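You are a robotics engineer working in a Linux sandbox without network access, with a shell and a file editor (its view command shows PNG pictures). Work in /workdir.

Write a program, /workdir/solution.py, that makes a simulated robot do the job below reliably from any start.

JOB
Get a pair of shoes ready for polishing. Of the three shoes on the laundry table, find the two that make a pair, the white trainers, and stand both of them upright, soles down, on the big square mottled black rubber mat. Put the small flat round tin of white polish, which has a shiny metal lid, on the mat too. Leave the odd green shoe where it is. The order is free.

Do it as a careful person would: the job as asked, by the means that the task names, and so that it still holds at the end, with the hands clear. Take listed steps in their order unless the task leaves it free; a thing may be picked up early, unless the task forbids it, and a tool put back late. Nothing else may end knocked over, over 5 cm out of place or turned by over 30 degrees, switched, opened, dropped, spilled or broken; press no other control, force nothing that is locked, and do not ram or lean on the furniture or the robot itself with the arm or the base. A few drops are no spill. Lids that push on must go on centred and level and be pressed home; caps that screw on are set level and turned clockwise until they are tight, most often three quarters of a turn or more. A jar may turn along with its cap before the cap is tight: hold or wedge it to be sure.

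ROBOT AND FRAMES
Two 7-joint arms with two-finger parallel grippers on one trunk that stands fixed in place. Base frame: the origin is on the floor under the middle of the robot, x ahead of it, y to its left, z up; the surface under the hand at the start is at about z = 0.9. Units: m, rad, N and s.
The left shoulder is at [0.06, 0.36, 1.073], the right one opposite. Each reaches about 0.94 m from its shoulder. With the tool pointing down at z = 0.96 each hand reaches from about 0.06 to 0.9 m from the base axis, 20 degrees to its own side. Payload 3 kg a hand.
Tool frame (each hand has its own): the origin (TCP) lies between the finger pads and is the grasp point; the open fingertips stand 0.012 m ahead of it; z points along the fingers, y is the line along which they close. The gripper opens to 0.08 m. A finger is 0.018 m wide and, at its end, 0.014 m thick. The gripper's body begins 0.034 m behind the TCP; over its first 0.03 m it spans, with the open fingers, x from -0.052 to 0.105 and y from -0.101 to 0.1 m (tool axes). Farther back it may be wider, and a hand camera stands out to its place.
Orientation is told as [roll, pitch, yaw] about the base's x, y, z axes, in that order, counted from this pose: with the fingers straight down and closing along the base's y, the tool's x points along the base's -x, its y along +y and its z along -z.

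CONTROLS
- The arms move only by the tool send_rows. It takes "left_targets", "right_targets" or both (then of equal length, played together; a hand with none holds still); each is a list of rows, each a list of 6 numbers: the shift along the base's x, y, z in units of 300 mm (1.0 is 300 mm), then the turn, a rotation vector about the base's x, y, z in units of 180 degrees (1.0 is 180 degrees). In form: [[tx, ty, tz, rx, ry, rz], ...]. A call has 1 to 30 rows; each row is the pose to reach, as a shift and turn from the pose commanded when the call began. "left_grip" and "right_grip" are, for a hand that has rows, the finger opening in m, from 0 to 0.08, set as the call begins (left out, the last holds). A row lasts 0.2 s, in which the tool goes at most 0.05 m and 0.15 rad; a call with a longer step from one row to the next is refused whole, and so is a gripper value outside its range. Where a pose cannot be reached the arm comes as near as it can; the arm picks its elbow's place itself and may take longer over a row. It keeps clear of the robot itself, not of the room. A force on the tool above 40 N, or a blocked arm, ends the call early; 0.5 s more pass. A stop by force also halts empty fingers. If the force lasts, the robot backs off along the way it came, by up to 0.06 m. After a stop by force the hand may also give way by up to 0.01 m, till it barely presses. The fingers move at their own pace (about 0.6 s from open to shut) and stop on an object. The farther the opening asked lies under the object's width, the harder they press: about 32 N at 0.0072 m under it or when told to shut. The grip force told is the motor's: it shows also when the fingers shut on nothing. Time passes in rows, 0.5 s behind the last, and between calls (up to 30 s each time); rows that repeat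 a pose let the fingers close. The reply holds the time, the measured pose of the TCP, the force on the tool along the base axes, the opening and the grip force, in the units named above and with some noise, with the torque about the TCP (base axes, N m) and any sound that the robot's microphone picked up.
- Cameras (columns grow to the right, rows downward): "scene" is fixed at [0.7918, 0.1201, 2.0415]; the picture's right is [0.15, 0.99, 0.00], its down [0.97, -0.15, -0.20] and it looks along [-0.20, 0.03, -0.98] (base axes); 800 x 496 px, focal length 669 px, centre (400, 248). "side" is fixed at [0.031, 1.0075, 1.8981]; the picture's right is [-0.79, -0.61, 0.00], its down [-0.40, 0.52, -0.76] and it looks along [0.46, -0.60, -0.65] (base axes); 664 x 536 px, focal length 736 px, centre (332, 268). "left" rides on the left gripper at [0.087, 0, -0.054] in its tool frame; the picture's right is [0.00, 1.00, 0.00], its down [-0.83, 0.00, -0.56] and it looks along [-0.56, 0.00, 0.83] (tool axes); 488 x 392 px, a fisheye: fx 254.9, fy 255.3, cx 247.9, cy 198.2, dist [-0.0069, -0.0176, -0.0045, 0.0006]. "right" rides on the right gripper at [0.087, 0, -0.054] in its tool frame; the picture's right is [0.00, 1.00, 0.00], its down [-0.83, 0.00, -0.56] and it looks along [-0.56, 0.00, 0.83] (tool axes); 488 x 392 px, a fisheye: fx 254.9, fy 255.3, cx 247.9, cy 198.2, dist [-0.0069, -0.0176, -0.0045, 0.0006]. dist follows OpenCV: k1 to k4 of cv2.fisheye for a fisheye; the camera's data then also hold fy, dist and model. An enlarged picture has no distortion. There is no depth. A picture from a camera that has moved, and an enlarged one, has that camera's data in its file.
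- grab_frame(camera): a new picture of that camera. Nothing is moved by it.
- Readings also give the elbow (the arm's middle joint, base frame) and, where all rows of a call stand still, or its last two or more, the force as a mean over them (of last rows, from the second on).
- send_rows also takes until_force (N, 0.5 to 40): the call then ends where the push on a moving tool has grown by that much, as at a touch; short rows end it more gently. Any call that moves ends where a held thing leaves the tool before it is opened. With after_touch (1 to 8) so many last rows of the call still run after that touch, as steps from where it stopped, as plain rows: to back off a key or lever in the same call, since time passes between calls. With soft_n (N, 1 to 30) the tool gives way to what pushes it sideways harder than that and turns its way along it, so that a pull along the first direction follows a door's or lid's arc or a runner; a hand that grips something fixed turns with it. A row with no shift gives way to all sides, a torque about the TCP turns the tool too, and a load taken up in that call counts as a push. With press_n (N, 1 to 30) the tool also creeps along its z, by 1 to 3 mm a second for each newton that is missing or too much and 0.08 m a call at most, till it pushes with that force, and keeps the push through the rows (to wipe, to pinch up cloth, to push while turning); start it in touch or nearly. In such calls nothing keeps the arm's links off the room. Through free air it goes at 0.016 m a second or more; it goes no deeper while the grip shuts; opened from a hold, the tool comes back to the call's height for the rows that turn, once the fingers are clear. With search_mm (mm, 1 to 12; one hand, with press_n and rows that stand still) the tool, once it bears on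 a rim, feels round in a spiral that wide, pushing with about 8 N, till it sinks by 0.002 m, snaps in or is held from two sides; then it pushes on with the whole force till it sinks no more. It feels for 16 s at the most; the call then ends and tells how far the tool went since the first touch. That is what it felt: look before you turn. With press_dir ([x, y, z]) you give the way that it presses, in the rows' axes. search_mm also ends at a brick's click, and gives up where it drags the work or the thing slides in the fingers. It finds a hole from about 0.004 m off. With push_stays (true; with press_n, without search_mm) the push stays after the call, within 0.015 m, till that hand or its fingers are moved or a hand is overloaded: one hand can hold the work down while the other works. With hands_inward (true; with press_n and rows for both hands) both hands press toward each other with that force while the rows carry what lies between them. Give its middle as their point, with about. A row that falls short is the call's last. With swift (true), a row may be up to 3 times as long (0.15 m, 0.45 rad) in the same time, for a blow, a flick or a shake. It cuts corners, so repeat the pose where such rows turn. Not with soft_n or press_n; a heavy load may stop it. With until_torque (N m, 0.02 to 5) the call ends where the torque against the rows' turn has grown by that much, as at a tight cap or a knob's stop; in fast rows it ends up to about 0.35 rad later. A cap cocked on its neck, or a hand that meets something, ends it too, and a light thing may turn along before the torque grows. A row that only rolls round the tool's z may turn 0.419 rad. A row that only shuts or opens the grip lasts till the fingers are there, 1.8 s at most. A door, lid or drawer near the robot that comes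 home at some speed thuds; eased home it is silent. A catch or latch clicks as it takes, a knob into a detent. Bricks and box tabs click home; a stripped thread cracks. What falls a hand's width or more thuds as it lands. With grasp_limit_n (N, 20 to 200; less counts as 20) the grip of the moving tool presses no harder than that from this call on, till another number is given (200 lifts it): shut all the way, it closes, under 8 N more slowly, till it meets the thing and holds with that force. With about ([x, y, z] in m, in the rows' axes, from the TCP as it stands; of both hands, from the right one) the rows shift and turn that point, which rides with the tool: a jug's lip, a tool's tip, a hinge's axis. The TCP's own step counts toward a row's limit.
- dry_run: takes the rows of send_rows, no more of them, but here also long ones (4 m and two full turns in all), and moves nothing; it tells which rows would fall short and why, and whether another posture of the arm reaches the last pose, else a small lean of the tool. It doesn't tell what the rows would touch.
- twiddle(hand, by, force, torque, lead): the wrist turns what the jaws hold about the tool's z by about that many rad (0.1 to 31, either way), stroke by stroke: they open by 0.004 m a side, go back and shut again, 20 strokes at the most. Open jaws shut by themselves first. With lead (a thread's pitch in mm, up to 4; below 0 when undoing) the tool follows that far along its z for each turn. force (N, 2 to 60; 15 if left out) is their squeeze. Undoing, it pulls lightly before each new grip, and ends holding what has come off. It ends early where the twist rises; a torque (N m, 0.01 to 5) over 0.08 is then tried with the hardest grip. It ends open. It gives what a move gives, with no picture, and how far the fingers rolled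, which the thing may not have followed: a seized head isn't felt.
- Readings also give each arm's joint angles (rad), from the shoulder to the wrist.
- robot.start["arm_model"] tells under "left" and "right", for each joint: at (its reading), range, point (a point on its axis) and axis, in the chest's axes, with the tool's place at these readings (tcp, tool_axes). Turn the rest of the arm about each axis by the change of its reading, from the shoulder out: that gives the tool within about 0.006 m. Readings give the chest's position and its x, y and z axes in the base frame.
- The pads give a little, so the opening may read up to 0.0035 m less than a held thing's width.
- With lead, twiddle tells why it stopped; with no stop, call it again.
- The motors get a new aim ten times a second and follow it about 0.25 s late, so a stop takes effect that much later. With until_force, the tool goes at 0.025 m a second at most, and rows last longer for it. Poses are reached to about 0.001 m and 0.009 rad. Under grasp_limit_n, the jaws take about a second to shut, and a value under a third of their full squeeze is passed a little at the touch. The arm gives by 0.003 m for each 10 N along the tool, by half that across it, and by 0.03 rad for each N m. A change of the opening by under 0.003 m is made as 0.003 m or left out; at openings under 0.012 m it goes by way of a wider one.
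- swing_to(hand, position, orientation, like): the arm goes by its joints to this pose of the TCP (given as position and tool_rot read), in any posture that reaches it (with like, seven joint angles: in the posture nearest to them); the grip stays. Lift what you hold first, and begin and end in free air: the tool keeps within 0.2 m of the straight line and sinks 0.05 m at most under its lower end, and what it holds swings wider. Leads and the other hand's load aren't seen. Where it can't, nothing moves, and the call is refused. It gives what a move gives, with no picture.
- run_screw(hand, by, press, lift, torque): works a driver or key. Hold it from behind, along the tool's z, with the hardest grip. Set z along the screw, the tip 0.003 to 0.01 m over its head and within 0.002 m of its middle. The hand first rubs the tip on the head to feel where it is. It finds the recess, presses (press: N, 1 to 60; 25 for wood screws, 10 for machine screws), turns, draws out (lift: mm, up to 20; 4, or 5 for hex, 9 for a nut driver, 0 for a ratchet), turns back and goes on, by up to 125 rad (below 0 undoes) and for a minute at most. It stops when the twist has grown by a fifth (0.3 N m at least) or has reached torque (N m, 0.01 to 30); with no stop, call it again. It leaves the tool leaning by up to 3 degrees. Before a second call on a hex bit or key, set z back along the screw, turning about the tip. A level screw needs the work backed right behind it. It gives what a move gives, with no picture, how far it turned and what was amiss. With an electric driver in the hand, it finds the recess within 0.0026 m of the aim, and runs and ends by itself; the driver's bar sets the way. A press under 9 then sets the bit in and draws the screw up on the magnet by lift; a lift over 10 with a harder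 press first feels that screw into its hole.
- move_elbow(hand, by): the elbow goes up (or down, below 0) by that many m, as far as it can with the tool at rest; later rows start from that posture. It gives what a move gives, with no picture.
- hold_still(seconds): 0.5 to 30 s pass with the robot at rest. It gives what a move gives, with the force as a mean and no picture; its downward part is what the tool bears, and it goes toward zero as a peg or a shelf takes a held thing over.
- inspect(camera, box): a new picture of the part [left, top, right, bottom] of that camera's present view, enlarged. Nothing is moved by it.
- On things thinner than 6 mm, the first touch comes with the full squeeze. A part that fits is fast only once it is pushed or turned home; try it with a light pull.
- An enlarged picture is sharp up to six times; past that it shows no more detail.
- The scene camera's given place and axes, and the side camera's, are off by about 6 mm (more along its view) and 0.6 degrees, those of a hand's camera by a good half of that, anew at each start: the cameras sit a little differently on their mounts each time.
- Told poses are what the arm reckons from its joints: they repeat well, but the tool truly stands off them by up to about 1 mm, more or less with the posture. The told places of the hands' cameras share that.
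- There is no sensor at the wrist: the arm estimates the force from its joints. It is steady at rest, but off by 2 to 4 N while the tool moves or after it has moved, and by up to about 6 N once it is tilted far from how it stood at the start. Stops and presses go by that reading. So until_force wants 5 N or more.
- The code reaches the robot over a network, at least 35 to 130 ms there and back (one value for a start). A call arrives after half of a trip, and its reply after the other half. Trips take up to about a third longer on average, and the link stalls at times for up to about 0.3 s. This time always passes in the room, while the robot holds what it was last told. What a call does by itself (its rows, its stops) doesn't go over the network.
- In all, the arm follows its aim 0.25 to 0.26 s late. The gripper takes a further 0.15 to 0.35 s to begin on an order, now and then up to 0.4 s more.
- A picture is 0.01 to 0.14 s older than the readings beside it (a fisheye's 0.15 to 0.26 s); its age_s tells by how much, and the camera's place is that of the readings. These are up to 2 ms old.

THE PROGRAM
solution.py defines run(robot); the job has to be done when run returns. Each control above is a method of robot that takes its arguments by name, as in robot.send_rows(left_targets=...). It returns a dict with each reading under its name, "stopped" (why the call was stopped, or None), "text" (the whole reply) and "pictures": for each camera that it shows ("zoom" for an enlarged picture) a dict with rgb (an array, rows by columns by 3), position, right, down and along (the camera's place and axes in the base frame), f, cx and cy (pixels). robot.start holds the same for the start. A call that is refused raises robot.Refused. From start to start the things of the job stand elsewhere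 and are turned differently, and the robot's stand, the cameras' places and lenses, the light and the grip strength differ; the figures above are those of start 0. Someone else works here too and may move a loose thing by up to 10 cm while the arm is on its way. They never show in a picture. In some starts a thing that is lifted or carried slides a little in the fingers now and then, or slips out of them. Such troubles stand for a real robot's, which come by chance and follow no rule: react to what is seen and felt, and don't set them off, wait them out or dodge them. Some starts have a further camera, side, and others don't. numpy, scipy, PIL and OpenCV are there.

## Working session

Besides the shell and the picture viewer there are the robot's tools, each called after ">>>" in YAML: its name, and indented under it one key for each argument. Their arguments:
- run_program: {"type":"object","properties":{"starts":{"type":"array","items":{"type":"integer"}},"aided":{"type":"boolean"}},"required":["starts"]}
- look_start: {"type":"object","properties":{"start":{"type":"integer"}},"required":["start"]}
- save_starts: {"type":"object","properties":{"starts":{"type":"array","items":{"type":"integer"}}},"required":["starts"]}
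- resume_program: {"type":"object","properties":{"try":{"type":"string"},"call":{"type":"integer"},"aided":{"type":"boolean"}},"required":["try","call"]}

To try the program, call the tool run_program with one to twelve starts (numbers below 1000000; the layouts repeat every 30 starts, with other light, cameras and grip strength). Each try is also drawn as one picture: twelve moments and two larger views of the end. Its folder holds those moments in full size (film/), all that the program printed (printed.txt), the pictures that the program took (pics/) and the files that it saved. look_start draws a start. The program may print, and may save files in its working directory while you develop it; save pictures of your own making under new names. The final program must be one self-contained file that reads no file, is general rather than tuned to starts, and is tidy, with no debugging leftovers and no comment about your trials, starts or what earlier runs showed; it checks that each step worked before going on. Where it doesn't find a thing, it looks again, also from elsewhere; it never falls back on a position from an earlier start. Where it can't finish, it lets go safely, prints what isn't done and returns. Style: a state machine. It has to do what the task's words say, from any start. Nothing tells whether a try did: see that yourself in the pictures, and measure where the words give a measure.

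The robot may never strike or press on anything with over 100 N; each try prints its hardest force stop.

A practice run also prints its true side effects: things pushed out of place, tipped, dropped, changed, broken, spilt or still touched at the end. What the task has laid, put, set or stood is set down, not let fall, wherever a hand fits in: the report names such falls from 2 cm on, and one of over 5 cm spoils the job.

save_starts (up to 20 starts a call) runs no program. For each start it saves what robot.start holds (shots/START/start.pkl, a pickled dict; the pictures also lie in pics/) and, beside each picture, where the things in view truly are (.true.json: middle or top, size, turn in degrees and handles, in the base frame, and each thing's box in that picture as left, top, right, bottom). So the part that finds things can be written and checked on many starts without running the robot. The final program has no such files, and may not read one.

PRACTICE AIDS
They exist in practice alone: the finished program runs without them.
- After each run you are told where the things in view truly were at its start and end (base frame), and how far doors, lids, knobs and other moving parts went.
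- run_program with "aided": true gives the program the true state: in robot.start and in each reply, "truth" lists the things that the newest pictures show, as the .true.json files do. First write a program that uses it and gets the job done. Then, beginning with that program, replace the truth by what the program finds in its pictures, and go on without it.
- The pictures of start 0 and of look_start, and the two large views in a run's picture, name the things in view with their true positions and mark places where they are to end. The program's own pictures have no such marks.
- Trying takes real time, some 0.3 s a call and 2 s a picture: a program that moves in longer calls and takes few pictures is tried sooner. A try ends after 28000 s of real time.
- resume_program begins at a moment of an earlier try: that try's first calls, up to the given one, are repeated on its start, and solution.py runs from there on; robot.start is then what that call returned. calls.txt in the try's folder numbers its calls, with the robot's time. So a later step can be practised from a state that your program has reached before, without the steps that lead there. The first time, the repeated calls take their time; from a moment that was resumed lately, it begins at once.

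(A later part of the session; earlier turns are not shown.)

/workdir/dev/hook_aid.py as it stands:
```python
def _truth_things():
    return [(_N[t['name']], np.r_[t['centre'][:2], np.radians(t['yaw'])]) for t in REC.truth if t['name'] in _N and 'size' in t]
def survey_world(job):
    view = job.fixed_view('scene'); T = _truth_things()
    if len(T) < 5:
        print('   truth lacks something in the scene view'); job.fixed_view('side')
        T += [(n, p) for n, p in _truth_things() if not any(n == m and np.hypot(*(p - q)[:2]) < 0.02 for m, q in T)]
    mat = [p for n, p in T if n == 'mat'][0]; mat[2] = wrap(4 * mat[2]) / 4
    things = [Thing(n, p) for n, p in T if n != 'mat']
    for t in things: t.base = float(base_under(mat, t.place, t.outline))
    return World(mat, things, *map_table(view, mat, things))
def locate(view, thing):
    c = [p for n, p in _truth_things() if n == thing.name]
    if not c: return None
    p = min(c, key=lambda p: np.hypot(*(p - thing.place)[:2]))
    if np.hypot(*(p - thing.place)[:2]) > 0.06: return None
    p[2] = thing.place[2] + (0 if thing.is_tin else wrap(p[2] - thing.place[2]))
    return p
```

>>> run_program:
  starts: [33,35,42,43,44,45,46,47,48,49]
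  aided: true

```text
start 33: the program ran to its end; ended at 254 s after 150 calls; force stops 0; side effects: none; picture: runs/013_start33/film.png
truly, at the start (base frame, m): white polish tin middle [0.542, 0.601, 0.912], turned 131.0 degrees; rubber mat middle [0.683, -0.192, 0.904], turned -164.0 degrees; trainer middle [0.574, 0.259, 0.945], turned 99.0 degrees; trainer middle [0.842, 0.24, 0.945], turned -5.0 degrees; garden clog middle [0.823, 0.529, 0.945], turned 162.0 degrees
truly, at the end (base frame, m): white polish tin middle [0.549, -0.097, 0.92], turned 134.0 degrees; rubber mat middle [0.683, -0.192, 0.904], turned -164.0 degrees; trainer middle [0.728, -0.314, 0.953], turned 18.0 degrees; trainer middle [0.646, -0.199, 0.953], turned 17.0 degrees; garden clog middle [0.823, 0.529, 0.945], turned 162.0 degrees; kitchen scale tare button middle [0.552, -0.655, 0.919], slid to -0.0 (shut 0.0, open 0.002); kitchen scale middle [0.638, -0.6, 0.909], turned -90.0 degrees
truly, parts that move: kitchen scale tare button slides from 0 (shut) to 2 (open) mm: -0 at the start, -0 to -0 on the way, -0 at the end; iron heat dial turns from 0 (shut) to 270 (open) degrees: 0 at the start, 0 to 0 on the way, 0 at the end; tumble dryer start button slides from 0 (shut) to 2 (open) mm: -0 at the start, -0 to -0 on the way, -0 at the end
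trainer: it slipped out of the fingers
trainer: it slipped out of the fingers
trainer: it slipped out of the fingers
Both trainers and the tin are on the mat.

start 35: the program ran to its end; ended at 256 s after 150 calls; force stops 0; side effects: none; picture: runs/013_start35/film.png
truly, at the start (base frame, m): white polish tin middle [0.742, 0.48, 0.912], turned 42.0 degrees; rubber mat middle [0.69, -0.275, 0.904], turned 0.0 degrees; trainer middle [0.57, 0.135, 0.945], turned 90.0 degrees; trainer middle [0.793, 0.105, 0.945], turned 1.0 degrees; garden clog middle [0.809, 0.338, 0.945], turned 178.0 degrees
truly, at the end (base frame, m): white polish tin middle [0.587, -0.139, 0.92], turned 25.0 degrees; rubber mat middle [0.69, -0.275, 0.904], turned 0.0 degrees; trainer middle [0.689, -0.402, 0.953], turned -2.0 degrees; trainer middle [0.687, -0.27, 0.953], turned 0.0 degrees; garden clog middle [0.809, 0.338, 0.945], turned 178.0 degrees; kitchen scale tare button middle [0.552, -0.705, 0.919], slid to -0.0 (shut 0.0, open 0.002); kitchen scale middle [0.638, -0.65, 0.909], turned -90.0 degrees
truly, parts that move: kitchen scale tare button slides from 0 (shut) to 2 (open) mm: -0 at the start, -0 to -0 on the way, -0 at the end; iron heat dial turns from 0 (shut) to 270 (open) degrees: 0 at the start, 0 to 0 on the way, 0 at the end; spray bottle trigger turns from 0 (shut) to 20 (open) degrees: -0 at the start, -0 to -0 on the way, -0 at the end
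tin: it slipped out of the fingers
tin: it slipped out of the fingers
tin: it slipped out of the fingers
Both trainers and the tin are on the mat.

start 42: the program ran to its end; ended at 198 s after 110 calls; force stops 0; side effects: none; picture: runs/013_start42/film.png
truly, at the start (base frame, m): white polish tin middle [0.602, 0.404, 0.912], turned -108.0 degrees; rubber mat middle [0.695, -0.262, 0.904], turned 5.0 degrees; trainer middle [0.562, 0.173, 0.945], turned -110.0 degrees; trainer middle [0.801, 0.353, 0.945], turned -144.0 degrees; garden clog middle [0.644, 0.56, 0.945], turned -175.0 degrees; measuring beaker middle [0.998, -0.295, 0.975], turned 0.0 degrees; softener salt tub middle [1.008, -0.15, 0.96], turned 0.0 degrees
truly, at the end (base frame, m): white polish tin middle [0.56, -0.14, 0.92], turned 152.0 degrees; rubber mat middle [0.695, -0.262, 0.904], turned 5.0 degrees; trainer middle [0.705, -0.389, 0.953], turned -175.0 degrees; trainer middle [0.691, -0.256, 0.953], turned -178.0 degrees; garden clog middle [0.644, 0.56, 0.945], turned -175.0 degrees; kitchen scale tare button middle [0.552, -0.705, 0.919], slid to -0.0 (shut 0.0, open 0.002); kitchen scale middle [0.638, -0.65, 0.909], turned -90.0 degrees
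truly, parts that move: kitchen scale tare button slides from 0 (shut) to 2 (open) mm: -0 at the start, -0 to -0 on the way, -0 at the end; iron heat dial turns from 0 (shut) to 270 (open) degrees: 0 at the start, 0 to 0 on the way, 0 at the end; spray bottle trigger turns from 0 (shut) to 20 (open) degrees: -0 at the start, -0 to -0 on the way, -0 at the end
Both trainers and the tin are on the mat.

start 43: the program ran to its end; ended at 160 s after 99 calls; force stops 0; side effects: none; picture: runs/013_start43/film.png
truly, at the start (base frame, m): white polish tin middle [0.526, 0.41, 0.912], turned -28.0 degrees; rubber mat middle [0.639, -0.231, 0.904], turned -88.0 degrees; trainer middle [0.555, 0.185, 0.945], turned 85.0 degrees; trainer middle [0.78, 0.152, 0.945], turned 165.0 degrees; garden clog middle [0.847, 0.442, 0.945], turned 117.0 degrees; measuring beaker middle [0.998, -0.297, 0.975], turned 0.0 degrees; softener salt tub middle [1.008, -0.15, 0.96], turned 0.0 degrees
truly, at the end (base frame, m): white polish tin middle [0.536, -0.1, 0.92], turned -26.0 degrees; rubber mat middle [0.639, -0.231, 0.904], turned -88.0 degrees; trainer middle [0.642, -0.362, 0.953], turned 3.0 degrees; trainer middle [0.6, -0.229, 0.953], turned -178.0 degrees; garden clog middle [0.847, 0.442, 0.945], turned 117.0 degrees; kitchen scale tare button middle [0.552, -0.705, 0.919], slid to -0.0 (shut 0.0, open 0.002); kitchen scale middle [0.638, -0.65, 0.909], turned -90.0 degrees
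truly, parts that move: kitchen scale tare button slides from 0 (shut) to 2 (open) mm: -0 at the start, -0 to -0 on the way, -0 at the end; iron heat dial turns from 0 (shut) to 270 (open) degrees: 0 at the start, 0 to 0 on the way, 0 at the end; spray bottle trigger turns from 0 (shut) to 20 (open) degrees: -0 at the start, -0 to -0 on the way, -0 at the end
Both trainers and the tin are on the mat.

start 44: the program ran to its end; ended at 153 s after 85 calls; force stops 0; side effects: none; picture: runs/013_start44/film.png
truly, at the start (base frame, m): white polish tin middle [0.556, 0.469, 0.912], turned -17.0 degrees; rubber mat middle [0.666, -0.23, 0.904], turned 0.0 degrees; trainer middle [0.546, 0.18, 0.945], turned 90.0 degrees; trainer middle [0.69, 0.161, 0.945], turned -108.0 degrees; garden clog middle [0.783, 0.414, 0.945], turned 164.0 degrees
truly, at the end (base frame, m): white polish tin middle [0.564, -0.099, 0.92], turned -78.0 degrees; rubber mat middle [0.666, -0.23, 0.904], turned 0.0 degrees; trainer middle [0.665, -0.356, 0.953], turned -179.0 degrees; trainer middle [0.644, -0.227, 0.953], turned -180.0 degrees; garden clog middle [0.783, 0.414, 0.945], turned 164.0 degrees; kitchen scale tare button middle [0.552, -0.705, 0.919], slid to -0.0 (shut 0.0, open 0.002); kitchen scale middle [0.638, -0.65, 0.909], turned -90.0 degrees
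truly, parts that move: kitchen scale tare button slides from 0 (shut) to 2 (open) mm: -0 at the start, -0 to -0 on the way, -0 at the end; iron heat dial turns from 0 (shut) to 270 (open) degrees: 0 at the start, 0 to 0 on the way, 0 at the end; spray bottle trigger turns from 0 (shut) to 20 (open) degrees: -0 at the start, -0 to -0 on the way, -0 at the end; tumble dryer start button slides from 0 (shut) to 2 (open) mm: -0 at the start, -0 to -0 on the way, -0 at the end
Both trainers and the tin are on the mat.

start 45: the program ran to its end; ended at 320 s after 172 calls; force stops 0; side effects: none; picture: runs/013_start45/film.png
truly, at the start (base frame, m): white polish tin middle [0.697, 0.356, 0.912], turned 158.0 degrees; rubber mat middle [0.69, -0.265, 0.904], turned 0.0 degrees; trainer middle [0.557, 0.172, 0.945], turned -90.0 degrees; trainer middle [0.742, 0.108, 0.945], turned 122.0 degrees; garden clog middle [0.605, 0.537, 0.945], turned -159.0 degrees; detergent cup middle [0.998, 0.365, 0.943], turned 0.0 degrees
truly, at the end (base frame, m): white polish tin middle [0.59, -0.132, 0.92], turned 153.0 degrees; rubber mat middle [0.69, -0.265, 0.904], turned 0.0 degrees; trainer middle [0.689, -0.26, 0.953], turned 1.0 degrees; trainer middle [0.688, -0.387, 0.953], turned -179.0 degrees; garden clog middle [0.605, 0.537, 0.945], turned -159.0 degrees; kitchen scale tare button middle [0.552, -0.705, 0.919], slid to -0.0 (shut 0.0, open 0.002); kitchen scale middle [0.638, -0.65, 0.909], turned -90.0 degrees
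truly, parts that move: kitchen scale tare button slides from 0 (shut) to 2 (open) mm: -0 at the start, -0 to -0 on the way, -0 at the end; spray bottle trigger turns from 0 (shut) to 20 (open) degrees: -0 at the start, -0 to -0 on the way, -0 at the end
trainer: it slipped out of the fingers
tin: it slipped out of the fingers
tin: the grip missed it
Both trainers and the tin are on the mat.

start 46: the program ran to its end; ended at 988 s after 620 calls; force stops 0; side effects: none; picture: runs/013_start46/film.png
truly, at the start (base frame, m): white polish tin middle [0.634, 0.389, 0.912], turned 79.0 degrees; rubber mat middle [0.648, -0.163, 0.904], turned 91.0 degrees; trainer middle [0.669, 0.199, 0.945], turned 58.0 degrees; trainer middle [0.903, 0.209, 0.945], turned -70.0 degrees; garden clog middle [0.838, 0.523, 0.945], turned 123.0 degrees
truly, at the end (base frame, m): white polish tin middle [0.634, 0.389, 0.912], turned 79.0 degrees; rubber mat middle [0.648, -0.163, 0.904], turned 91.0 degrees; trainer middle [0.605, -0.269, 0.953], turned 0.0 degrees; trainer middle [0.903, 0.209, 0.945], turned -70.0 degrees; garden clog middle [0.838, 0.523, 0.945], turned 123.0 degrees; kitchen scale tare button middle [0.552, -0.655, 0.919], slid to -0.0 (shut 0.0, open 0.002); kitchen scale middle [0.638, -0.6, 0.909], turned -90.0 degrees
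truly, parts that move: kitchen scale tare button slides from 0 (shut) to 2 (open) mm: -0 at the start, -0 to -0 on the way, -0 at the end; spray bottle trigger turns from 0 (shut) to 20 (open) degrees: -0 at the start, -0 to -0 on the way, -0 at the end
trainer: it is no longer there
trainer: it is no longer there
trainer: it is no longer there
trainer: it is no longer there
trainer: it is no longer there
trainer: it is no longer there
trainer: it is no longer there
trainer: it is no longer there
trainer: it is no longer there
trainer: it is no longer there
trainer: it is no longer there
trainer: it is no longer there
trainer: it is no longer there
trainer: it is no longer there
trainer: it is no longer there
trainer: it is no longer there
trainer: it is no longer there
trainer: it is no longer there
trainer: it is no longer there
trainer: it is no longer there
trainer: it is no longer there
trainer: it is no longer there
trainer: it is no longer there
trainer: it is no longer there
trainer: it is no longer there
trainer: it is no longer there
trainer: it is no longer there
trainer: it is no longer there
trainer: it is no longer there
trainer: it is no longer there
trainer: it is no longer there
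trainer: it is no longer there
trainer: it is no longer there
trainer: it is no longer there
trainer: it is no longer there
trainer: it is no longer there
trainer: it is no longer there
trainer: it is no longer there
trainer: it is no longer there
Not seen on the mat: trainer, tin.

start 47: the program ran to its end; ended at 188 s after 108 calls; force stops 0; side effects: none; picture: runs/013_start47/film.png
truly, at the start (base frame, m): white polish tin middle [0.581, 0.541, 0.912], turned 37.0 degrees; rubber mat middle [0.658, -0.18, 0.904], turned 0.0 degrees; trainer middle [0.538, 0.23, 0.945], turned 90.0 degrees; trainer middle [0.69, 0.344, 0.945], turned 92.0 degrees; garden clog middle [0.912, 0.582, 0.945], turned -8.0 degrees
truly, at the end (base frame, m): white polish tin middle [0.559, -0.041, 0.92], turned 34.0 degrees; rubber mat middle [0.658, -0.18, 0.904], turned 0.0 degrees; trainer middle [0.651, -0.304, 0.953], turned 179.0 degrees; trainer middle [0.64, -0.173, 0.953], turned 0.0 degrees; garden clog middle [0.912, 0.582, 0.945], turned -8.0 degrees; kitchen scale tare button middle [0.552, -0.655, 0.919], slid to -0.0 (shut 0.0, open 0.002); kitchen scale middle [0.638, -0.6, 0.909], turned -90.0 degrees
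truly, parts that move: kitchen scale tare button slides from 0 (shut) to 2 (open) mm: -0 at the start, -0 to -0 on the way, -0 at the end; iron heat dial turns from 0 (shut) to 270 (open) degrees: 0 at the start, 0 to 0 on the way, 0 at the end
tin: it slipped out of the fingers
Both trainers and the tin are on the mat.

start 48: the program ran to its end; ended at 154 s after 86 calls; force stops 0; side effects: none; picture: runs/013_start48/film.png
truly, at the start (base frame, m): white polish tin middle [0.519, 0.553, 0.912], turned -103.0 degrees; rubber mat middle [0.65, -0.094, 0.904], turned -1.0 degrees; trainer middle [0.616, 0.3, 0.945], turned 91.0 degrees; trainer middle [0.79, 0.332, 0.945], turned 109.0 degrees; garden clog middle [0.769, 0.568, 0.945], turned -169.0 degrees
truly, at the end (base frame, m): white polish tin middle [0.555, 0.043, 0.92], turned -134.0 degrees; rubber mat middle [0.65, -0.094, 0.904], turned -1.0 degrees; trainer middle [0.649, -0.196, 0.953], turned -1.0 degrees; trainer middle [0.655, -0.066, 0.953], turned 179.0 degrees; garden clog middle [0.769, 0.568, 0.945], turned -169.0 degrees; kitchen scale tare button middle [0.552, -0.655, 0.919], slid to -0.0 (shut 0.0, open 0.002); kitchen scale middle [0.638, -0.6, 0.909], turned -90.0 degrees
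truly, parts that move: kitchen scale tare button slides from 0 (shut) to 2 (open) mm: -0 at the start, -0 to -0 on the way, -0 at the end
Both trainers and the tin are on the mat.

start 49: the program ran to its end; ended at 336 s after 191 calls; force stops 0; side effects: none; picture: runs/013_start49/film.png
truly, at the start (base frame, m): white polish tin middle [0.687, 0.297, 0.912], turned 9.0 degrees; rubber mat middle [0.69, -0.156, 0.904], turned 0.0 degrees; trainer middle [0.575, 0.199, 0.945], turned 85.0 degrees; trainer middle [0.799, 0.185, 0.945], turned -175.0 degrees; garden clog middle [0.816, 0.547, 0.945], turned 127.0 degrees; kitchen scale middle [0.638, -0.55, 0.909], turned -90.0 degrees
truly, at the end (base frame, m): white polish tin middle [0.588, -0.023, 0.92], turned -21.0 degrees; rubber mat middle [0.69, -0.156, 0.904], turned 0.0 degrees; trainer middle [0.649, -0.155, 0.953], turned -174.0 degrees; trainer middle [0.686, -0.283, 0.953], turned 180.0 degrees; garden clog middle [0.816, 0.547, 0.945], turned 127.0 degrees; kitchen scale tare button middle [0.552, -0.605, 0.919], slid to -0.0 (shut 0.0, open 0.002); kitchen scale middle [0.638, -0.55, 0.909], turned -90.0 degrees
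truly, parts that move: kitchen scale tare button slides from 0 (shut) to 2 (open) mm: -0 at the start, -0 to -0 on the way, -0 at the end; spray bottle trigger turns from 0 (shut) to 20 (open) degrees: -0 at the start, -0 to -0 on the way, -0 at the end; iron heat dial turns from 0 (shut) to 270 (open) degrees: 0 at the start, 0 to 0 on the way, 0 at the end
trainer: it slipped out of the fingers
trainer: it is no longer there
trainer: it slipped out of the fingers
tin: it slipped out of the fingers
Both trainers and the tin are on the mat.
```

```bash
cd /workdir && export OMP_NUM_THREADS=1 && python3 dev/sum.py '013*' | uniq -c | grep -v 'no longer\|drag True' | cut -c1-220 | head -40; grep -v 'swing\|pic zoom' runs/013_start46/log.txt | sed 's/T \[[^]]*\]//' | cut -c1-220 | sed -n '22,50p'; ls runs/013_start46/pics | sed -n '20,50p' | tr '\n' ' '; grep -c . /tmp/p0.txt /tmp/p1.txt; grep -h 'FAIL\|H' /tmp/p0.txt /tmp/p1.txt | cut -c1-220
```

```text
      1 013_start33 plans 6 cost 4.3 min zoom tr/tin 1.19 0.75 close 1.38 0.86 rej []
      3        trainer: it slipped out of the fingers
      1 013_start35 plans 6 cost 4.7 min zoom tr/tin 1.2 0.75 close 1.38 0.61 rej []
      3        tin: it slipped out of the fingers
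      1 013_start42 plans 4 cost 6.6 min zoom tr/tin 1.35 0.72 close 1.19 0.73 rej []
      1 013_start43 plans 3 cost 4.1 min zoom tr/tin 1.24 0.74 close 1.08 0.88 rej [('ti', 'z', 0.4), ('ti', 'z', 0.36), ('ti', 'z', 0.4), ('ti', 'z', 0.37), ('ti', 'z', 0.11), ('ti', 'z', 0.35), ('ti', 'z', 0.41), ('ti'
      1        SURVEY LOOKOUT 5 ['odd shoe', 'trainer', 'trainer']
      1        SURVEY LOOKOUT 4 ['odd shoe', 'trainer', 'trainer', 'tin']
      1 013_start44 plans 3 cost 5.0 min zoom tr/tin 1.33 0.76 close 1.43 0.88 rej []
      1 013_start45 plans 7 cost 5.6 min zoom tr/tin 1.18 0.77 close 0.96 0.74 rej []
      1        trainer: it slipped out of the fingers
      1        tin: it slipped out of the fingers
      1        tin: the grip missed it
      1 013_start46 plans 41 cost 18.7 min zoom tr/tin 1.11 0.76 close 1.1 0 rej [('tr', 'c', 0.22), ('tr', 'c', 0.18), ('tr', 'c', 0.2), ('tr', 'c', 0.2), ('tr', 'c', 0.17), ('tr', 'c', 0.2), ('tr', 'c', 0.23), ('tr', '
      1        PLAN NONE FINISH
      1        Not seen on the mat: trainer, tin.
      1 013_start47 plans 4 cost 3.6 min zoom tr/tin 1.29 0.75 close 1.36 0.82 rej []
      1        tin: it slipped out of the fingers
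      1 013_start48 plans 3 cost 3.7 min zoom tr/tin 1.28 0.91 close 1.27 0.75 rej []
      1 013_start49 plans 8 cost 9.2 min zoom tr/tin 1.27 0.8 close 1.01 0.77 rej [('tr', 'c', 0.74)]
      1        trainer: it slipped out of the fingers
      1        trainer: it slipped out of the fingers
      1        tin: it slipped out of the fingers
   #32 pic scene trainer[ 0.605 -0.269  0.953]0.0/0
   locate trainer f2560 [0.904 0.201 5.07 ] 1.41 <1,-8,0> 
   locate trainer f1609 [ 0.608 -0.27   6.26 ] 1.11 <3,-1,-1> 
   locate tin f3976 [0.641 0.382 0.   ] 0.79 <7,-7,0> 
SURVEY mat [ 0.646 -0.165  0.005] <-2,-2,-1> odd shoe[0.844 0.507 2.142]<6,-16,-0> trainer[0.904 0.201 5.07 ]<1,-8,0> trainer[ 0.608 -0.27   6.26 ]<3,-1,-1> tin[0.641 0.382 0.   ]<7,-7,0>
PLAN trainer left turn 0 p -0.48 r 0.11 drag True h 0.0 relay True cost 18.5 [0.904 0.201 5.07 ] [0.842 0.176 5.415] [0.842 0.176 5.415] [0.78 0.15 5.76]
   #39 pic left
   locate trainer f255 [0.905 0.209 5.08 ] 1.18 <2,-0,1> 
   #42 pic left
   locate trainer f255 [0.928 0.232 4.995] 0.22 <25,23,-4> REJECT
trainer: it is no longer there
AIM [0.905 0.209 5.08 ] <2,-0,1> LET_GO
   #47 pic scene
   locate trainer f2560 [0.904 0.201 5.07 ] 1.41 <1,-8,0> 
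   locate trainer f1609 [ 0.608 -0.27   6.26 ] 1.11 <3,-1,-1> 
   locate tin f3976 [0.641 0.382 0.   ] 0.80 <7,-7,0> 
SURVEY mat [ 0.646 -0.165  0.003] <-2,-2,-1> odd shoe[0.844 0.507 2.141]<6,-16,-0> trainer[0.904 0.201 5.07 ]<1,-8,0> trainer[ 0.608 -0.27   6.26 ]<3,-1,-1> tin[0.641 0.382 0.   ]<7,-7,0>
PLAN trainer left turn 0 p -0.48 r 0.11 drag True h 0.0 relay True cost 18.5 [0.904 0.201 5.07 ] [0.842 0.176 5.415] [0.842 0.176 5.415] [0.78 0.15 5.76]
   #54 pic left
   locate trainer f255 [0.904 0.209 5.07 ] 1.15 <1,-0,0> 
   #57 pic left
   locate trainer f255 [0.917 0.227 5.11 ] 0.18 <14,18,3> REJECT
trainer: it is no longer there
AIM [0.904 0.209 5.07 ] <1,-0,0> LET_GO
   #62 pic scene
   locate trainer f2560 [0.904 0.201 5.07 ] 1.41 <1,-8,0> 
   locate trainer f1609 [ 0.608 -0.27   6.26 ] 1.11 <3,-1,-1> 
   locate tin f3976 [0.639 0.383 0.   ] 0.77 <5,-6,0> 
SURVEY mat [ 0.646 -0.165  0.003] <-2,-2,-1> odd shoe[0.844 0.507 2.141]<6,-16,-0> trainer[0.904 0.201 5.07 ]<1,-8,0> trainer[ 0.608 -0.27   6.26 ]<3,-1,-1> tin[0.639 0.383 0.   ]<5,-6,0>
012_zoom.png 017_left.json 017_left.png 021_left.json 021_left.png 039_scene.json 039_scene.png 040_zoom.json 040_zoom.png 041_zoom.json 041_zoom.png 042_zoom.json 042_zoom.png 047_left.json 047_left.png 051_left.json 051_left.png 057_scene.json 057_scene.png 058_zoom.json 058_zoom.png 059_zoom.json 059_zoom.png 060_zoom.json 060_zoom.png 065_left.json 065_left.png 069_left.json 069_left.png 075_scene.json 075_scene.png /tmp/p0.txt:100
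/tmp/p1.txt:100
10 10 FAIL trr2 til1 7s tin[ 0.59  -0.138  3.665] trainer[ 0.69  -0.398  3.142] trainer[ 0.875  0.073 -1.895] odd shoe[ 0.633  0.452 -2.023]
28 8 ok trr2 trl5 tilH12 27s
30 10 FAIL trr2 til1 10s tin[ 0.59  -0.138  5.236] trainer[ 0.69  -0.398  0.   ] trainer[ 0.913  0.109 -1.97 ] odd shoe[0.63  0.446 0.502]
48 8 ok trlR4 trr1 trlDR17 trr2 tilH12 17s
51 11 FAIL trr4 til1 9s tin[ 0.592 -0.022  3.403] trainer[ 0.692 -0.282  0.   ] trainer[0.919 0.263 2.055] odd shoe[ 0.814  0.539 -3.382]
68 8 ok trr2 trl9 tilH12 14s
88 8 ok trlR5 trr1 trl5 tilH14 18s
93 13 FAIL trr1 til1 12s tin[ 0.534 -0.1    4.485] trainer[ 0.643 -0.356  0.035] trainer[0.874 0.166 2.843] odd shoe[0.862 0.406 2.242]
108 8 ok trr3 trl5 tilH14 6s
125 5 ok trr2 trl6 tilR5 tilR7 tilH11 32s
135 15 FAIL trr2 til1 15s tin[ 0.59  -0.13   0.785] trainer[ 0.69  -0.39  -3.142] trainer[0.858 0.067 3.03 ] odd shoe[ 0.629  0.525 -3.411]
139 19 FAIL trr1 trl4 7s tin[0.771 0.45  0.436] trainer[ 0.69  -0.281 -0.   ] trainer[ 0.67  -0.151 -3.142] odd shoe[0.856 0.496 1.652]
141 1 FAIL trr2 til1 9s tin[ 0.594 -0.092  5.812] trainer[ 0.708 -0.347  0.052] trainer[0.903 0.185 1.175] odd shoe[0.943 0.499 0.64 ]
148 8 ok trlR4 trr1 trl4 tilH12 18s
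156 16 FAIL trl5 til1 7s tin[ 0.546 -0.03   6.039] trainer[ 0.61  -0.269  0.017] trainer[ 0.919  0.195 -2.095] odd shoe[0.789 0.441 1.968]
168 8 ok trlR6 trr0 trl5 tilH13 19s
188 8 ok trlR4 trr1 trl5 tilH12 18s
190 10 FAIL trr1 til0 8s tin[ 0.59  -0.138  0.262] trainer[ 0.69  -0.398 -0.   ] trainer[ 0.857  0.105 -1.844] odd shoe[ 0.599  0.462 -1.083]
```

```bash
cd /workdir; ls; wc -l src/*.py; cat dev/build.sh; cat dev/hook_log.py
```

```text
dev
pics
runs
shots
solution.py
src
start0
   90 src/a_head.py
  168 src/b_see.py
  198 src/c_map.py
  259 src/d_plan.py
  384 src/e_job.py
 1099 total
#!/bin/sh
cd /workdir
case $1 in
 aid) cat src/*.py dev/hook_log.py dev/hook_aid.py > solution.py;;
 log) cat src/*.py dev/hook_log.py > solution.py;;
 *) cat src/*.py > solution.py;;
esac
python3 -c "import ast;ast.parse(open('/workdir/solution.py').read())"


# ================= development hooks
import pickle, time
np.set_printoptions(precision=3, suppress=True, linewidth=200)
_N = {'trainer': 'trainer', 'white polish tin': 'tin', 'garden clog': 'odd shoe', 'rubber mat': 'mat'}
class Rec:
    def __init__(s, r):
        s.r = r; s.start = r.start; s.Refused = r.Refused; s.last = r.start; s.n = 0; s.truth = None; s.seen = {}; s.known = {}
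        s.note(r.start)
    def note(s, rep):
        if 'truth' in rep:
            T = rep['truth']
            if isinstance(T, dict): T = T.get('things', T)
            s.truth = T
            for n in _N:
                now = [t for t in T if t['name'] == n and 'size' in t]
                if now: s.known[_N[n]] = now + [t for t in s.known.get(_N[n], []) if all(np.hypot(*np.subtract(t['centre'], q['centre'])[:2]) > 0.05 for q in now)][:3]
    def send_rows(s, **k):
        rep = s.r.send_rows(**k); s.last = rep; s.n += 1
        h = 'left' if 'left_targets' in k else 'right'
        if rep['stopped'] or 'until_force' in k or rep[h + '_gripper_width'] < 0.078:
            print(f"   #{s.n} t={rep['clock']:.1f} {h}", rep[h + '_position'], rep[h + '_tool_rot'], 'w', rep[h + '_gripper_width'], 'F', rep[h + '_wrist_force'], 'T', rep[h + '_torque'], (rep['stopped'] or '').replace('the force on the tool changed by as much as was asked','TOUCH').replace('the commanded pose','cp')[:150])
        if 'sound' in rep['text'].lower() or 'thud' in rep['text'].lower(): print('   SOUND', [l for l in rep['text'].splitlines() if 'sound' in l.lower() or 'thud' in l.lower()])
        return rep
    def swing_to(s, **k):
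        try: rep = s.r.swing_to(**k)
        except s.r.Refused as e:
            print('   SWING REFUSED', k, e); raise
        s.last = rep; s.n += 1
        print(f"   #{s.n} t={rep['clock']:.1f} swing", k['hand'], rep[k['hand'] + '_joint angles'], rep['stopped'] or '')
        return rep
    def hold_still(s, **k):
        s.last = s.r.hold_still(**k); s.n += 1; return s.last
    def _pic(s, rep, name):
        s.n += 1; s.note(rep)
        if 'truth' in rep:
            now = [f"{_N[t['name']]}{np.array(t['centre'])}{t.get('yaw')}/{t.get('tilt')}" for t in s.truth if t['name'] in _N and 'centre' in t]
            print(f'   #{s.n} pic {name}', *[x for x in now if x not in s.seen]); s.seen.update(dict.fromkeys(now))
        d = {k: v for k, v in s.last.items() if k not in ('pictures', 'truth', 'text', 'arm_model')}
        pic = {k: v for k, v in next(iter(rep['pictures'].values())).items() if k != 'rgb'}
        pickle.dump(dict(n=s.n, name=name, pic=pic, truth=s.truth if 'truth' in rep else None, last=d), open(f'rec_{s.n:03d}_{name}.pkl', 'wb'))
        return rep
    def grab_frame(s, camera): return s._pic(s.r.grab_frame(camera=camera), camera)
    def inspect(s, **k): return s._pic(s.r.inspect(**k), 'zoom')
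    def __getattr__(s, name): return getattr(s.r, name)
def _err(name, p):
    T = REC.known.get(name)
    if not T: return ''
    t = min(T, key=lambda t: np.hypot(*(p[:2] - t['centre'][:2]))); e = (p[:2] - t['centre'][:2]) * 1e3
    k = {'trainer': 1, 'odd shoe': 2, 'mat': 4, 'tin': 360}[name]
    return f"<{e[0]:.0f},{e[1]:.0f},{np.degrees(wrap(k * (p[2] - np.radians(t['yaw']))) / k):.0f}>"
_climb = climb
def climb(*a):
    _ALL.append(_climb(*a)); return _ALL[-1]
_ALL = []
_locate = locate
def locate(view, thing):
    _ALL.clear(); p = _locate(view, thing); _LAST = max(_ALL, key=lambda r: r[1], default=(thing.place, 0))
    print(f"   locate {thing.name} f{view.picture['f']:.0f} {_LAST[0]} {_LAST[1]:.2f} {_err(thing.name, _LAST[0])}", 'REJECT' if p is None else '')
    return p
_move = Arm.move
def _logged_move(self, goal, *a, **k):
    ok = _move(self, goal, *a, **k)
    if not ok and not self.reply['stopped']: print('   SHORT', goal, self.pose, repr(self.reply['text']))
    return ok
Arm.move = _logged_move
def _traced(name):
    f = getattr(Job, name)
    def g(self):
        r = f(self)
        if name == 'plan' and r == State.AIM:
            m = self.move; G = m.grasp
            print(f'PLAN {m.thing.name} {G.hand} turn {G.turn:.0f} p {G.pitch:.2f} r {G.roll:.2f} drag {G.drags} h {m.height} relay {m.relay} cost {m.cost:.1f}', *m.route)
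        elif name == 'search' and r == State.PLAN: print('SURVEY mat', self.world.mat, _err('mat', self.world.mat), *[f'{t.name}{t.place}{_err(t.name, t.place)}' for t in self.world.things])
        elif name == 'search': print('SURVEY LOOKOUT', len(self.lookouts), [t.name for t in self.world.things])
        elif name == 'calibrate': print('CALIB', self.scene.error, {h: (c.error, round(c.certainty, 2)) for h, c in self.cameras.items()})
        elif name == 'aim': print('AIM', self.move.thing.place, _err(self.move.thing.name, self.move.thing.place), r.name)
        elif name == 'plan' and self.undone(): print('PLAN NONE', r.name)
        return r
    setattr(Job, name, g)
for _s in State: _traced(_s.name.lower())
_print = print
def run(robot):
    global REC, print
    log = open('log.txt', 'w')
    def print(*a):
        _print(*a, file=log, flush=True)
        if a and not str(a[0]).startswith(('   ', 'PLAN', 'AIM', 'SURVEY', 'CALIB')): _print(*a)
    REC = Rec(robot)
    Job(REC).run()
```

```bash
cd /workdir; cat src/a_head.py src/b_see.py
```

```text
"""Stands the two white trainers and the tin of polish on the rubber mat.

A state machine surveys the table, plans one move of one thing, aims with the hand's camera,
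grips, carries the thing low over the table, sets it down and surveys again, until all three
things are seen on the mat. What one arm cannot take all the way is set down for the other.

A thing's place is (x, y, heading). A tool pose is (x, y, z, roll, pitch, yaw), with the yaw
unwrapped, so that straight lines between poses keep within the wrist's range.
"""
from dataclasses import dataclass
from enum import Enum, auto
from itertools import product

import cv2
import numpy as np
from scipy.spatial.transform import Rotation

# Sizes of the things, in m.
TABLE_Z = 0.9
MAT_HALF = np.array([0.21, 0.205])
MAT_THICKNESS = 0.008
SHOE_HEIGHT = 0.091
COLLAR_HALF_WIDTH = 0.0042
TIN_RADIUS = 0.036
TIN_HEIGHT = 0.025
LID_EDGES = (0.0255, 0.031, 0.035)

# The part of the room that is searched and mapped.
AREA = np.array([[0.30, -0.80], [1.25, 0.95]])
CELL = 0.004

HANDS = ("left", "right")
OPEN = 0.08


# ---------------------------------------------------------------- geometry

def grid(*axes):
    """All combinations of the values on the axes, one per row."""
    return np.stack(np.meshgrid(*axes, indexing="ij"), -1).reshape(-1, len(axes))


def steps(half, step):
    """Values from -half to half, zero among them."""
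    count = int(half / step + 1e-6)
    return np.arange(-count, count + 1) * step


def wrap(angle):
    return (angle + np.pi) % (2 * np.pi) - np.pi


def around(count):
    """Unit vectors spread evenly round a circle."""
    angle = (np.arange(count) + 0.5) * 2 * np.pi / count
    return np.column_stack([np.cos(angle), np.sin(angle)])


def at_height(xy, z):
    return np.concatenate([xy, np.broadcast_to(z, xy.shape[:-1])[..., None]], -1)


def to_world(places, points):
    """The points (m, 2 or more) of a thing's own frame at each of the places (..., 3)."""
    places = np.asarray(places)
    x, y, heading = (places[..., i, None] for i in range(3))
    cos, sin = np.cos(heading), np.sin(heading)
    u, v = points[:, 0], points[:, 1]
    return np.stack([x + cos * u - sin * v, y + sin * u + cos * v], -1)


def to_local(place, xy):
    cos, sin = np.cos(place[2]), np.sin(place[2])
    return (xy - place[:2]) @ np.array([[cos, -sin], [sin, cos]])


def tool_axes(poses):
    """The tool's x, y and z axes, as columns, at each of the tool poses (..., 6)."""
    angles = np.moveaxis(poses[..., 3:], -1, 0)
    (cr, cp, cy), (sr, sp, sy) = np.cos(angles), np.sin(angles)
    axes = np.array([[-cy * cp, cy * sp * sr - sy * cr, -cy * sp * cr - sy * sr],
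                     [-sy * cp, sy * sp * sr + cy * cr, -sy * sp * cr + cy * sr],
                     [sp, cp * sr, -cp * cr]])
    return np.moveaxis(axes, (0, 1), (-2, -1))


def to_base(poses, points):
    """The points (m, 3) of the tool frame at each of the tool poses (..., 6)."""
    return points @ np.swapaxes(tool_axes(poses), -1, -2) + poses[..., None, :3]


# ---------------------------------------------------------------- pictures

class View:
    """A picture that is read at points of the base frame."""

    def __init__(self, picture, shift=(0.0, 0.0, 0.0)):
        self.picture = picture
        self.position = np.asarray(picture["position"]) + shift
        self.axes = np.array([picture["right"], picture["down"], picture["along"]], np.float32)
        self.colour = np.log(picture["rgb"].astype(np.float32) + 16)
        self.light = cv2.GaussianBlur(self.colour.mean(axis=2), (0, 0), 0.7)

    def pixels(self, points):
        camera = self.picture
        ray = (points - self.position).astype(np.float32) @ self.axes.T
        x, y, z = ray[..., 0], ray[..., 1], ray[..., 2]
        if camera.get("model") == "fisheye":
            off_axis = np.hypot(x, y) + 1e-9
            angle = np.arctan2(off_axis, z)
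            bend = np.polyval(np.float32([*camera["dist"][::-1], 1]), angle * angle)
            scale = np.where(angle < 1.0, angle * bend / off_axis, 1e3)
        else:
            scale = 1 / np.maximum(z, 1e-3)
        column = camera["cx"] - 0.5 + camera["f"] * x * scale
        row = camera["cy"] - 0.5 + camera.get("fy", camera["f"]) * y * scale
        return column.astype(np.float32), row.astype(np.float32)

    def read(self, points, colour=False):
        """Log brightness (or log colour) at points (n, m, 3); NaN where they are not in view."""
        return cv2.remap(self.colour if colour else self.light, *self.pixels(points),
                         cv2.INTER_LINEAR, borderValue=(np.nan,) * 3)

    def hide(self, points):
        """Blanks the part of the picture that the hull of these points covers."""
        corners = np.clip(np.column_stack(self.pixels(points)), -20000, 20000).astype(np.int32)
        mask = np.zeros(self.light.shape, np.uint8)
        cv2.fillConvexPoly(mask, cv2.convexHull(corners), 1)
        self.light[mask > 0] = np.nan
        self.colour[mask > 0] = np.nan


def seen_mean(values):
    """Mean along the last axis; what is out of view counts for little, not for nothing."""
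    seen = np.isfinite(values)
    total = np.where(seen, values, 0).sum(-1)
    return total / (0.75 * seen.sum(-1) + 0.25 * values.shape[-1])


def rate(score, candidates):
    chunks = np.array_split(candidates, len(candidates) // 4000 + 1)
    return np.concatenate([score(chunk) for chunk in chunks])


def climb(score, start, stride, rounds):
    """Pattern search with a stride that halves each round. Returns the best and its score."""
    pattern = grid(*[steps(2, 1) * size if size else [0.0] for size in stride])
    best, value = np.asarray(start, float), -np.inf
    for halvings in range(rounds):
        candidates = best + pattern / 2 ** halvings
        values = score(candidates)
        best, value = candidates[values.argmax()], values.max()
    return best, float(value)


def peaks(places, values, count, apart):
    """The best places that lie well apart."""
    found = []
    values = values.copy()
    while len(found) < count and values.max() > 0:
        found.append(places[values.argmax()])
        values[np.linalg.norm(places[:, :2] - found[-1][:2], axis=1) < apart] = 0
    return found


def camera_mount_error(picture, pose):
    """How far a hand's camera sits off its told place (tool axes), by the open fingers' pads."""
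    view = View(picture)
    side = [(0.0486, z, 1, 0) for z in np.linspace(-0.003, 0.007, 6)]
    foot = [(y, -0.005, 0, -1) for y in np.linspace(0.041, 0.047, 6)]
    edges = np.array([(0.009, sign * y, z, 0, sign * dy, dz)
                      for y, z, dy, dz in side + foot for sign in (-1, 1)])

    def contrast(errors, reach):
        light, dark = (view.read(to_base(pose, edges[:, :3] + way * reach * edges[:, 3:])
                                 - (errors @ tool_axes(pose).T)[:, None]) for way in (1, -1))
        return seen_mean(np.clip(light - dark, -1.0, 2.0))

    errors = grid(steps(0.012, 0.0015), steps(0.012, 0.001), steps(0.015, 0.0015))
    rough = errors[rate(lambda e: contrast(e, 0.002), errors).argmax()]
    return climb(lambda e: contrast(e, 0.0006), rough, [0.001] * 3, 4)


# ---------------------------------------------------------------- finding the things

def mat_score(view, places, reach):
    """How much darker the inside of the mat's four edges is than the outside."""
    total = 0
    for outward in np.array([(1, 0), (-1, 0), (0, 1), (0, -1)]):
        edge = (outward + np.linspace(-0.92, 0.92, 14)[:, None] * outward[::-1]) * MAT_HALF
        inside, outside = (
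            view.read(at_height(to_world(places, edge + way * reach * outward),
                                TABLE_Z + MAT_THICKNESS)) for way in (-1, 1))
        total += seen_mean(np.clip(outside - inside, -0.2, 1.0)) / 4
    return total


def find_mat(view):
    """The mat's place, with the heading nearest to straight ahead, or None."""
    places = grid(np.arange(0.5, 1.0, 0.02), np.arange(-0.65, 0.65, 0.02),
                  np.radians(np.arange(-45, 45, 7.5)))
    rough = places[rate(lambda p: mat_score(view, p, 0.025), places).argmax()]
    rough, _ = climb(lambda p: mat_score(view, p, 0.015), rough, [0.012, 0.012, 0.04], 2)
    fits = [climb(lambda p: mat_score(view, p, 0.004), rough + [0, 0, turn], [0.004, 0.004, 0.015], 4)
            for turn in (0, np.pi / 2)]
    place, value = max(fits, key=lambda fit: fit[1])
    return np.array([*place[:2], wrap(4 * place[2]) / 4]) if value > 0.35 else None


def collar(count, grow):
    """Points round a trainer's dark collar, moved outward from its middle line by grow."""
    way, half = around(count), np.array([0.0495, 0.032])
    normal = way / half / np.linalg.norm(way / half, axis=1, keepdims=True)
    return at_height([-0.0725, 0.0] + way * half + grow * normal, 0.088)


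def instep(u, v):
    """Points on the top of a trainer, ahead of its collar."""
    points = grid(u, v)
    return at_height(points, 0.082 - 0.19 * points[:, 0] - 12 * points[:, 1] ** 2)


def trainer_score(view, places, base, sharp):
    """How well a dark collar, laces and a plain white toe show at the places.
    The sharp score reads each edge from nearer by; it is exact, but has a narrow peak."""
    count, reach = (48, 0.002) if sharp else (16, 0.005)

    def read(points):
        return view.read(at_height(to_world(places, points), base + points[:, 2]))

    def contrast(light, dark, least, full):
        return seen_mean(np.clip((light - dark) / full, least, 1))

    lining, inner_rim, outer_rim, outside = (
        read(collar(count, side * max(COLLAR_HALF_WIDTH + way * reach, 0)))
        for side, way in ((-1, 1), (-1, -1), (1, -1), (1, 1)))
    upper, laces, toe = (read(instep(np.linspace(*ends, count // 2), [-aside, aside])) for ends, aside in (
        ((-0.01, 0.06), 0.015 + reach), ((-0.01, 0.06), 0.012 - reach), ((0.072, 0.09), 0.008)))
    marks = np.array([contrast(lining, inner_rim, -0.7, 0.7), contrast(upper, laces, -1, 0.3),
                      contrast(upper, outer_rim, -0.4, 1.2)])
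    outline = contrast(outside, outer_rim, -0.15, 0.7)
    return (marks.sum(axis=0) + outline) / 3 + 0.5 * marks.min(axis=0) - contrast(abs(toe - upper), 0, 0, 0.5)


def tin_score(view, places, base, sharp):
    """How well the round edges of a colourless lid show at the places."""
    way, reach = (around(48), 0.001) if sharp else (around(24), 0.002)

    def read(points, **options):
        return view.read(at_height(to_world(places, points), base + TIN_HEIGHT), **options)

    def change(ring, step):
        return np.sqrt(np.minimum(abs(read(ring + reach * step) - read(ring - reach * step)), 0.4))

    roundness = sum(seen_mean(change(radius * way, way) - change(radius * way, way[:, ::-1] * [-1, 1]))
                    for radius in LID_EDGES)
    tint = seen_mean(np.ptp(read(LID_EDGES[0] * around(8), colour=True), axis=-1))
    return roundness - np.maximum(tint - 0.25, 0)
```

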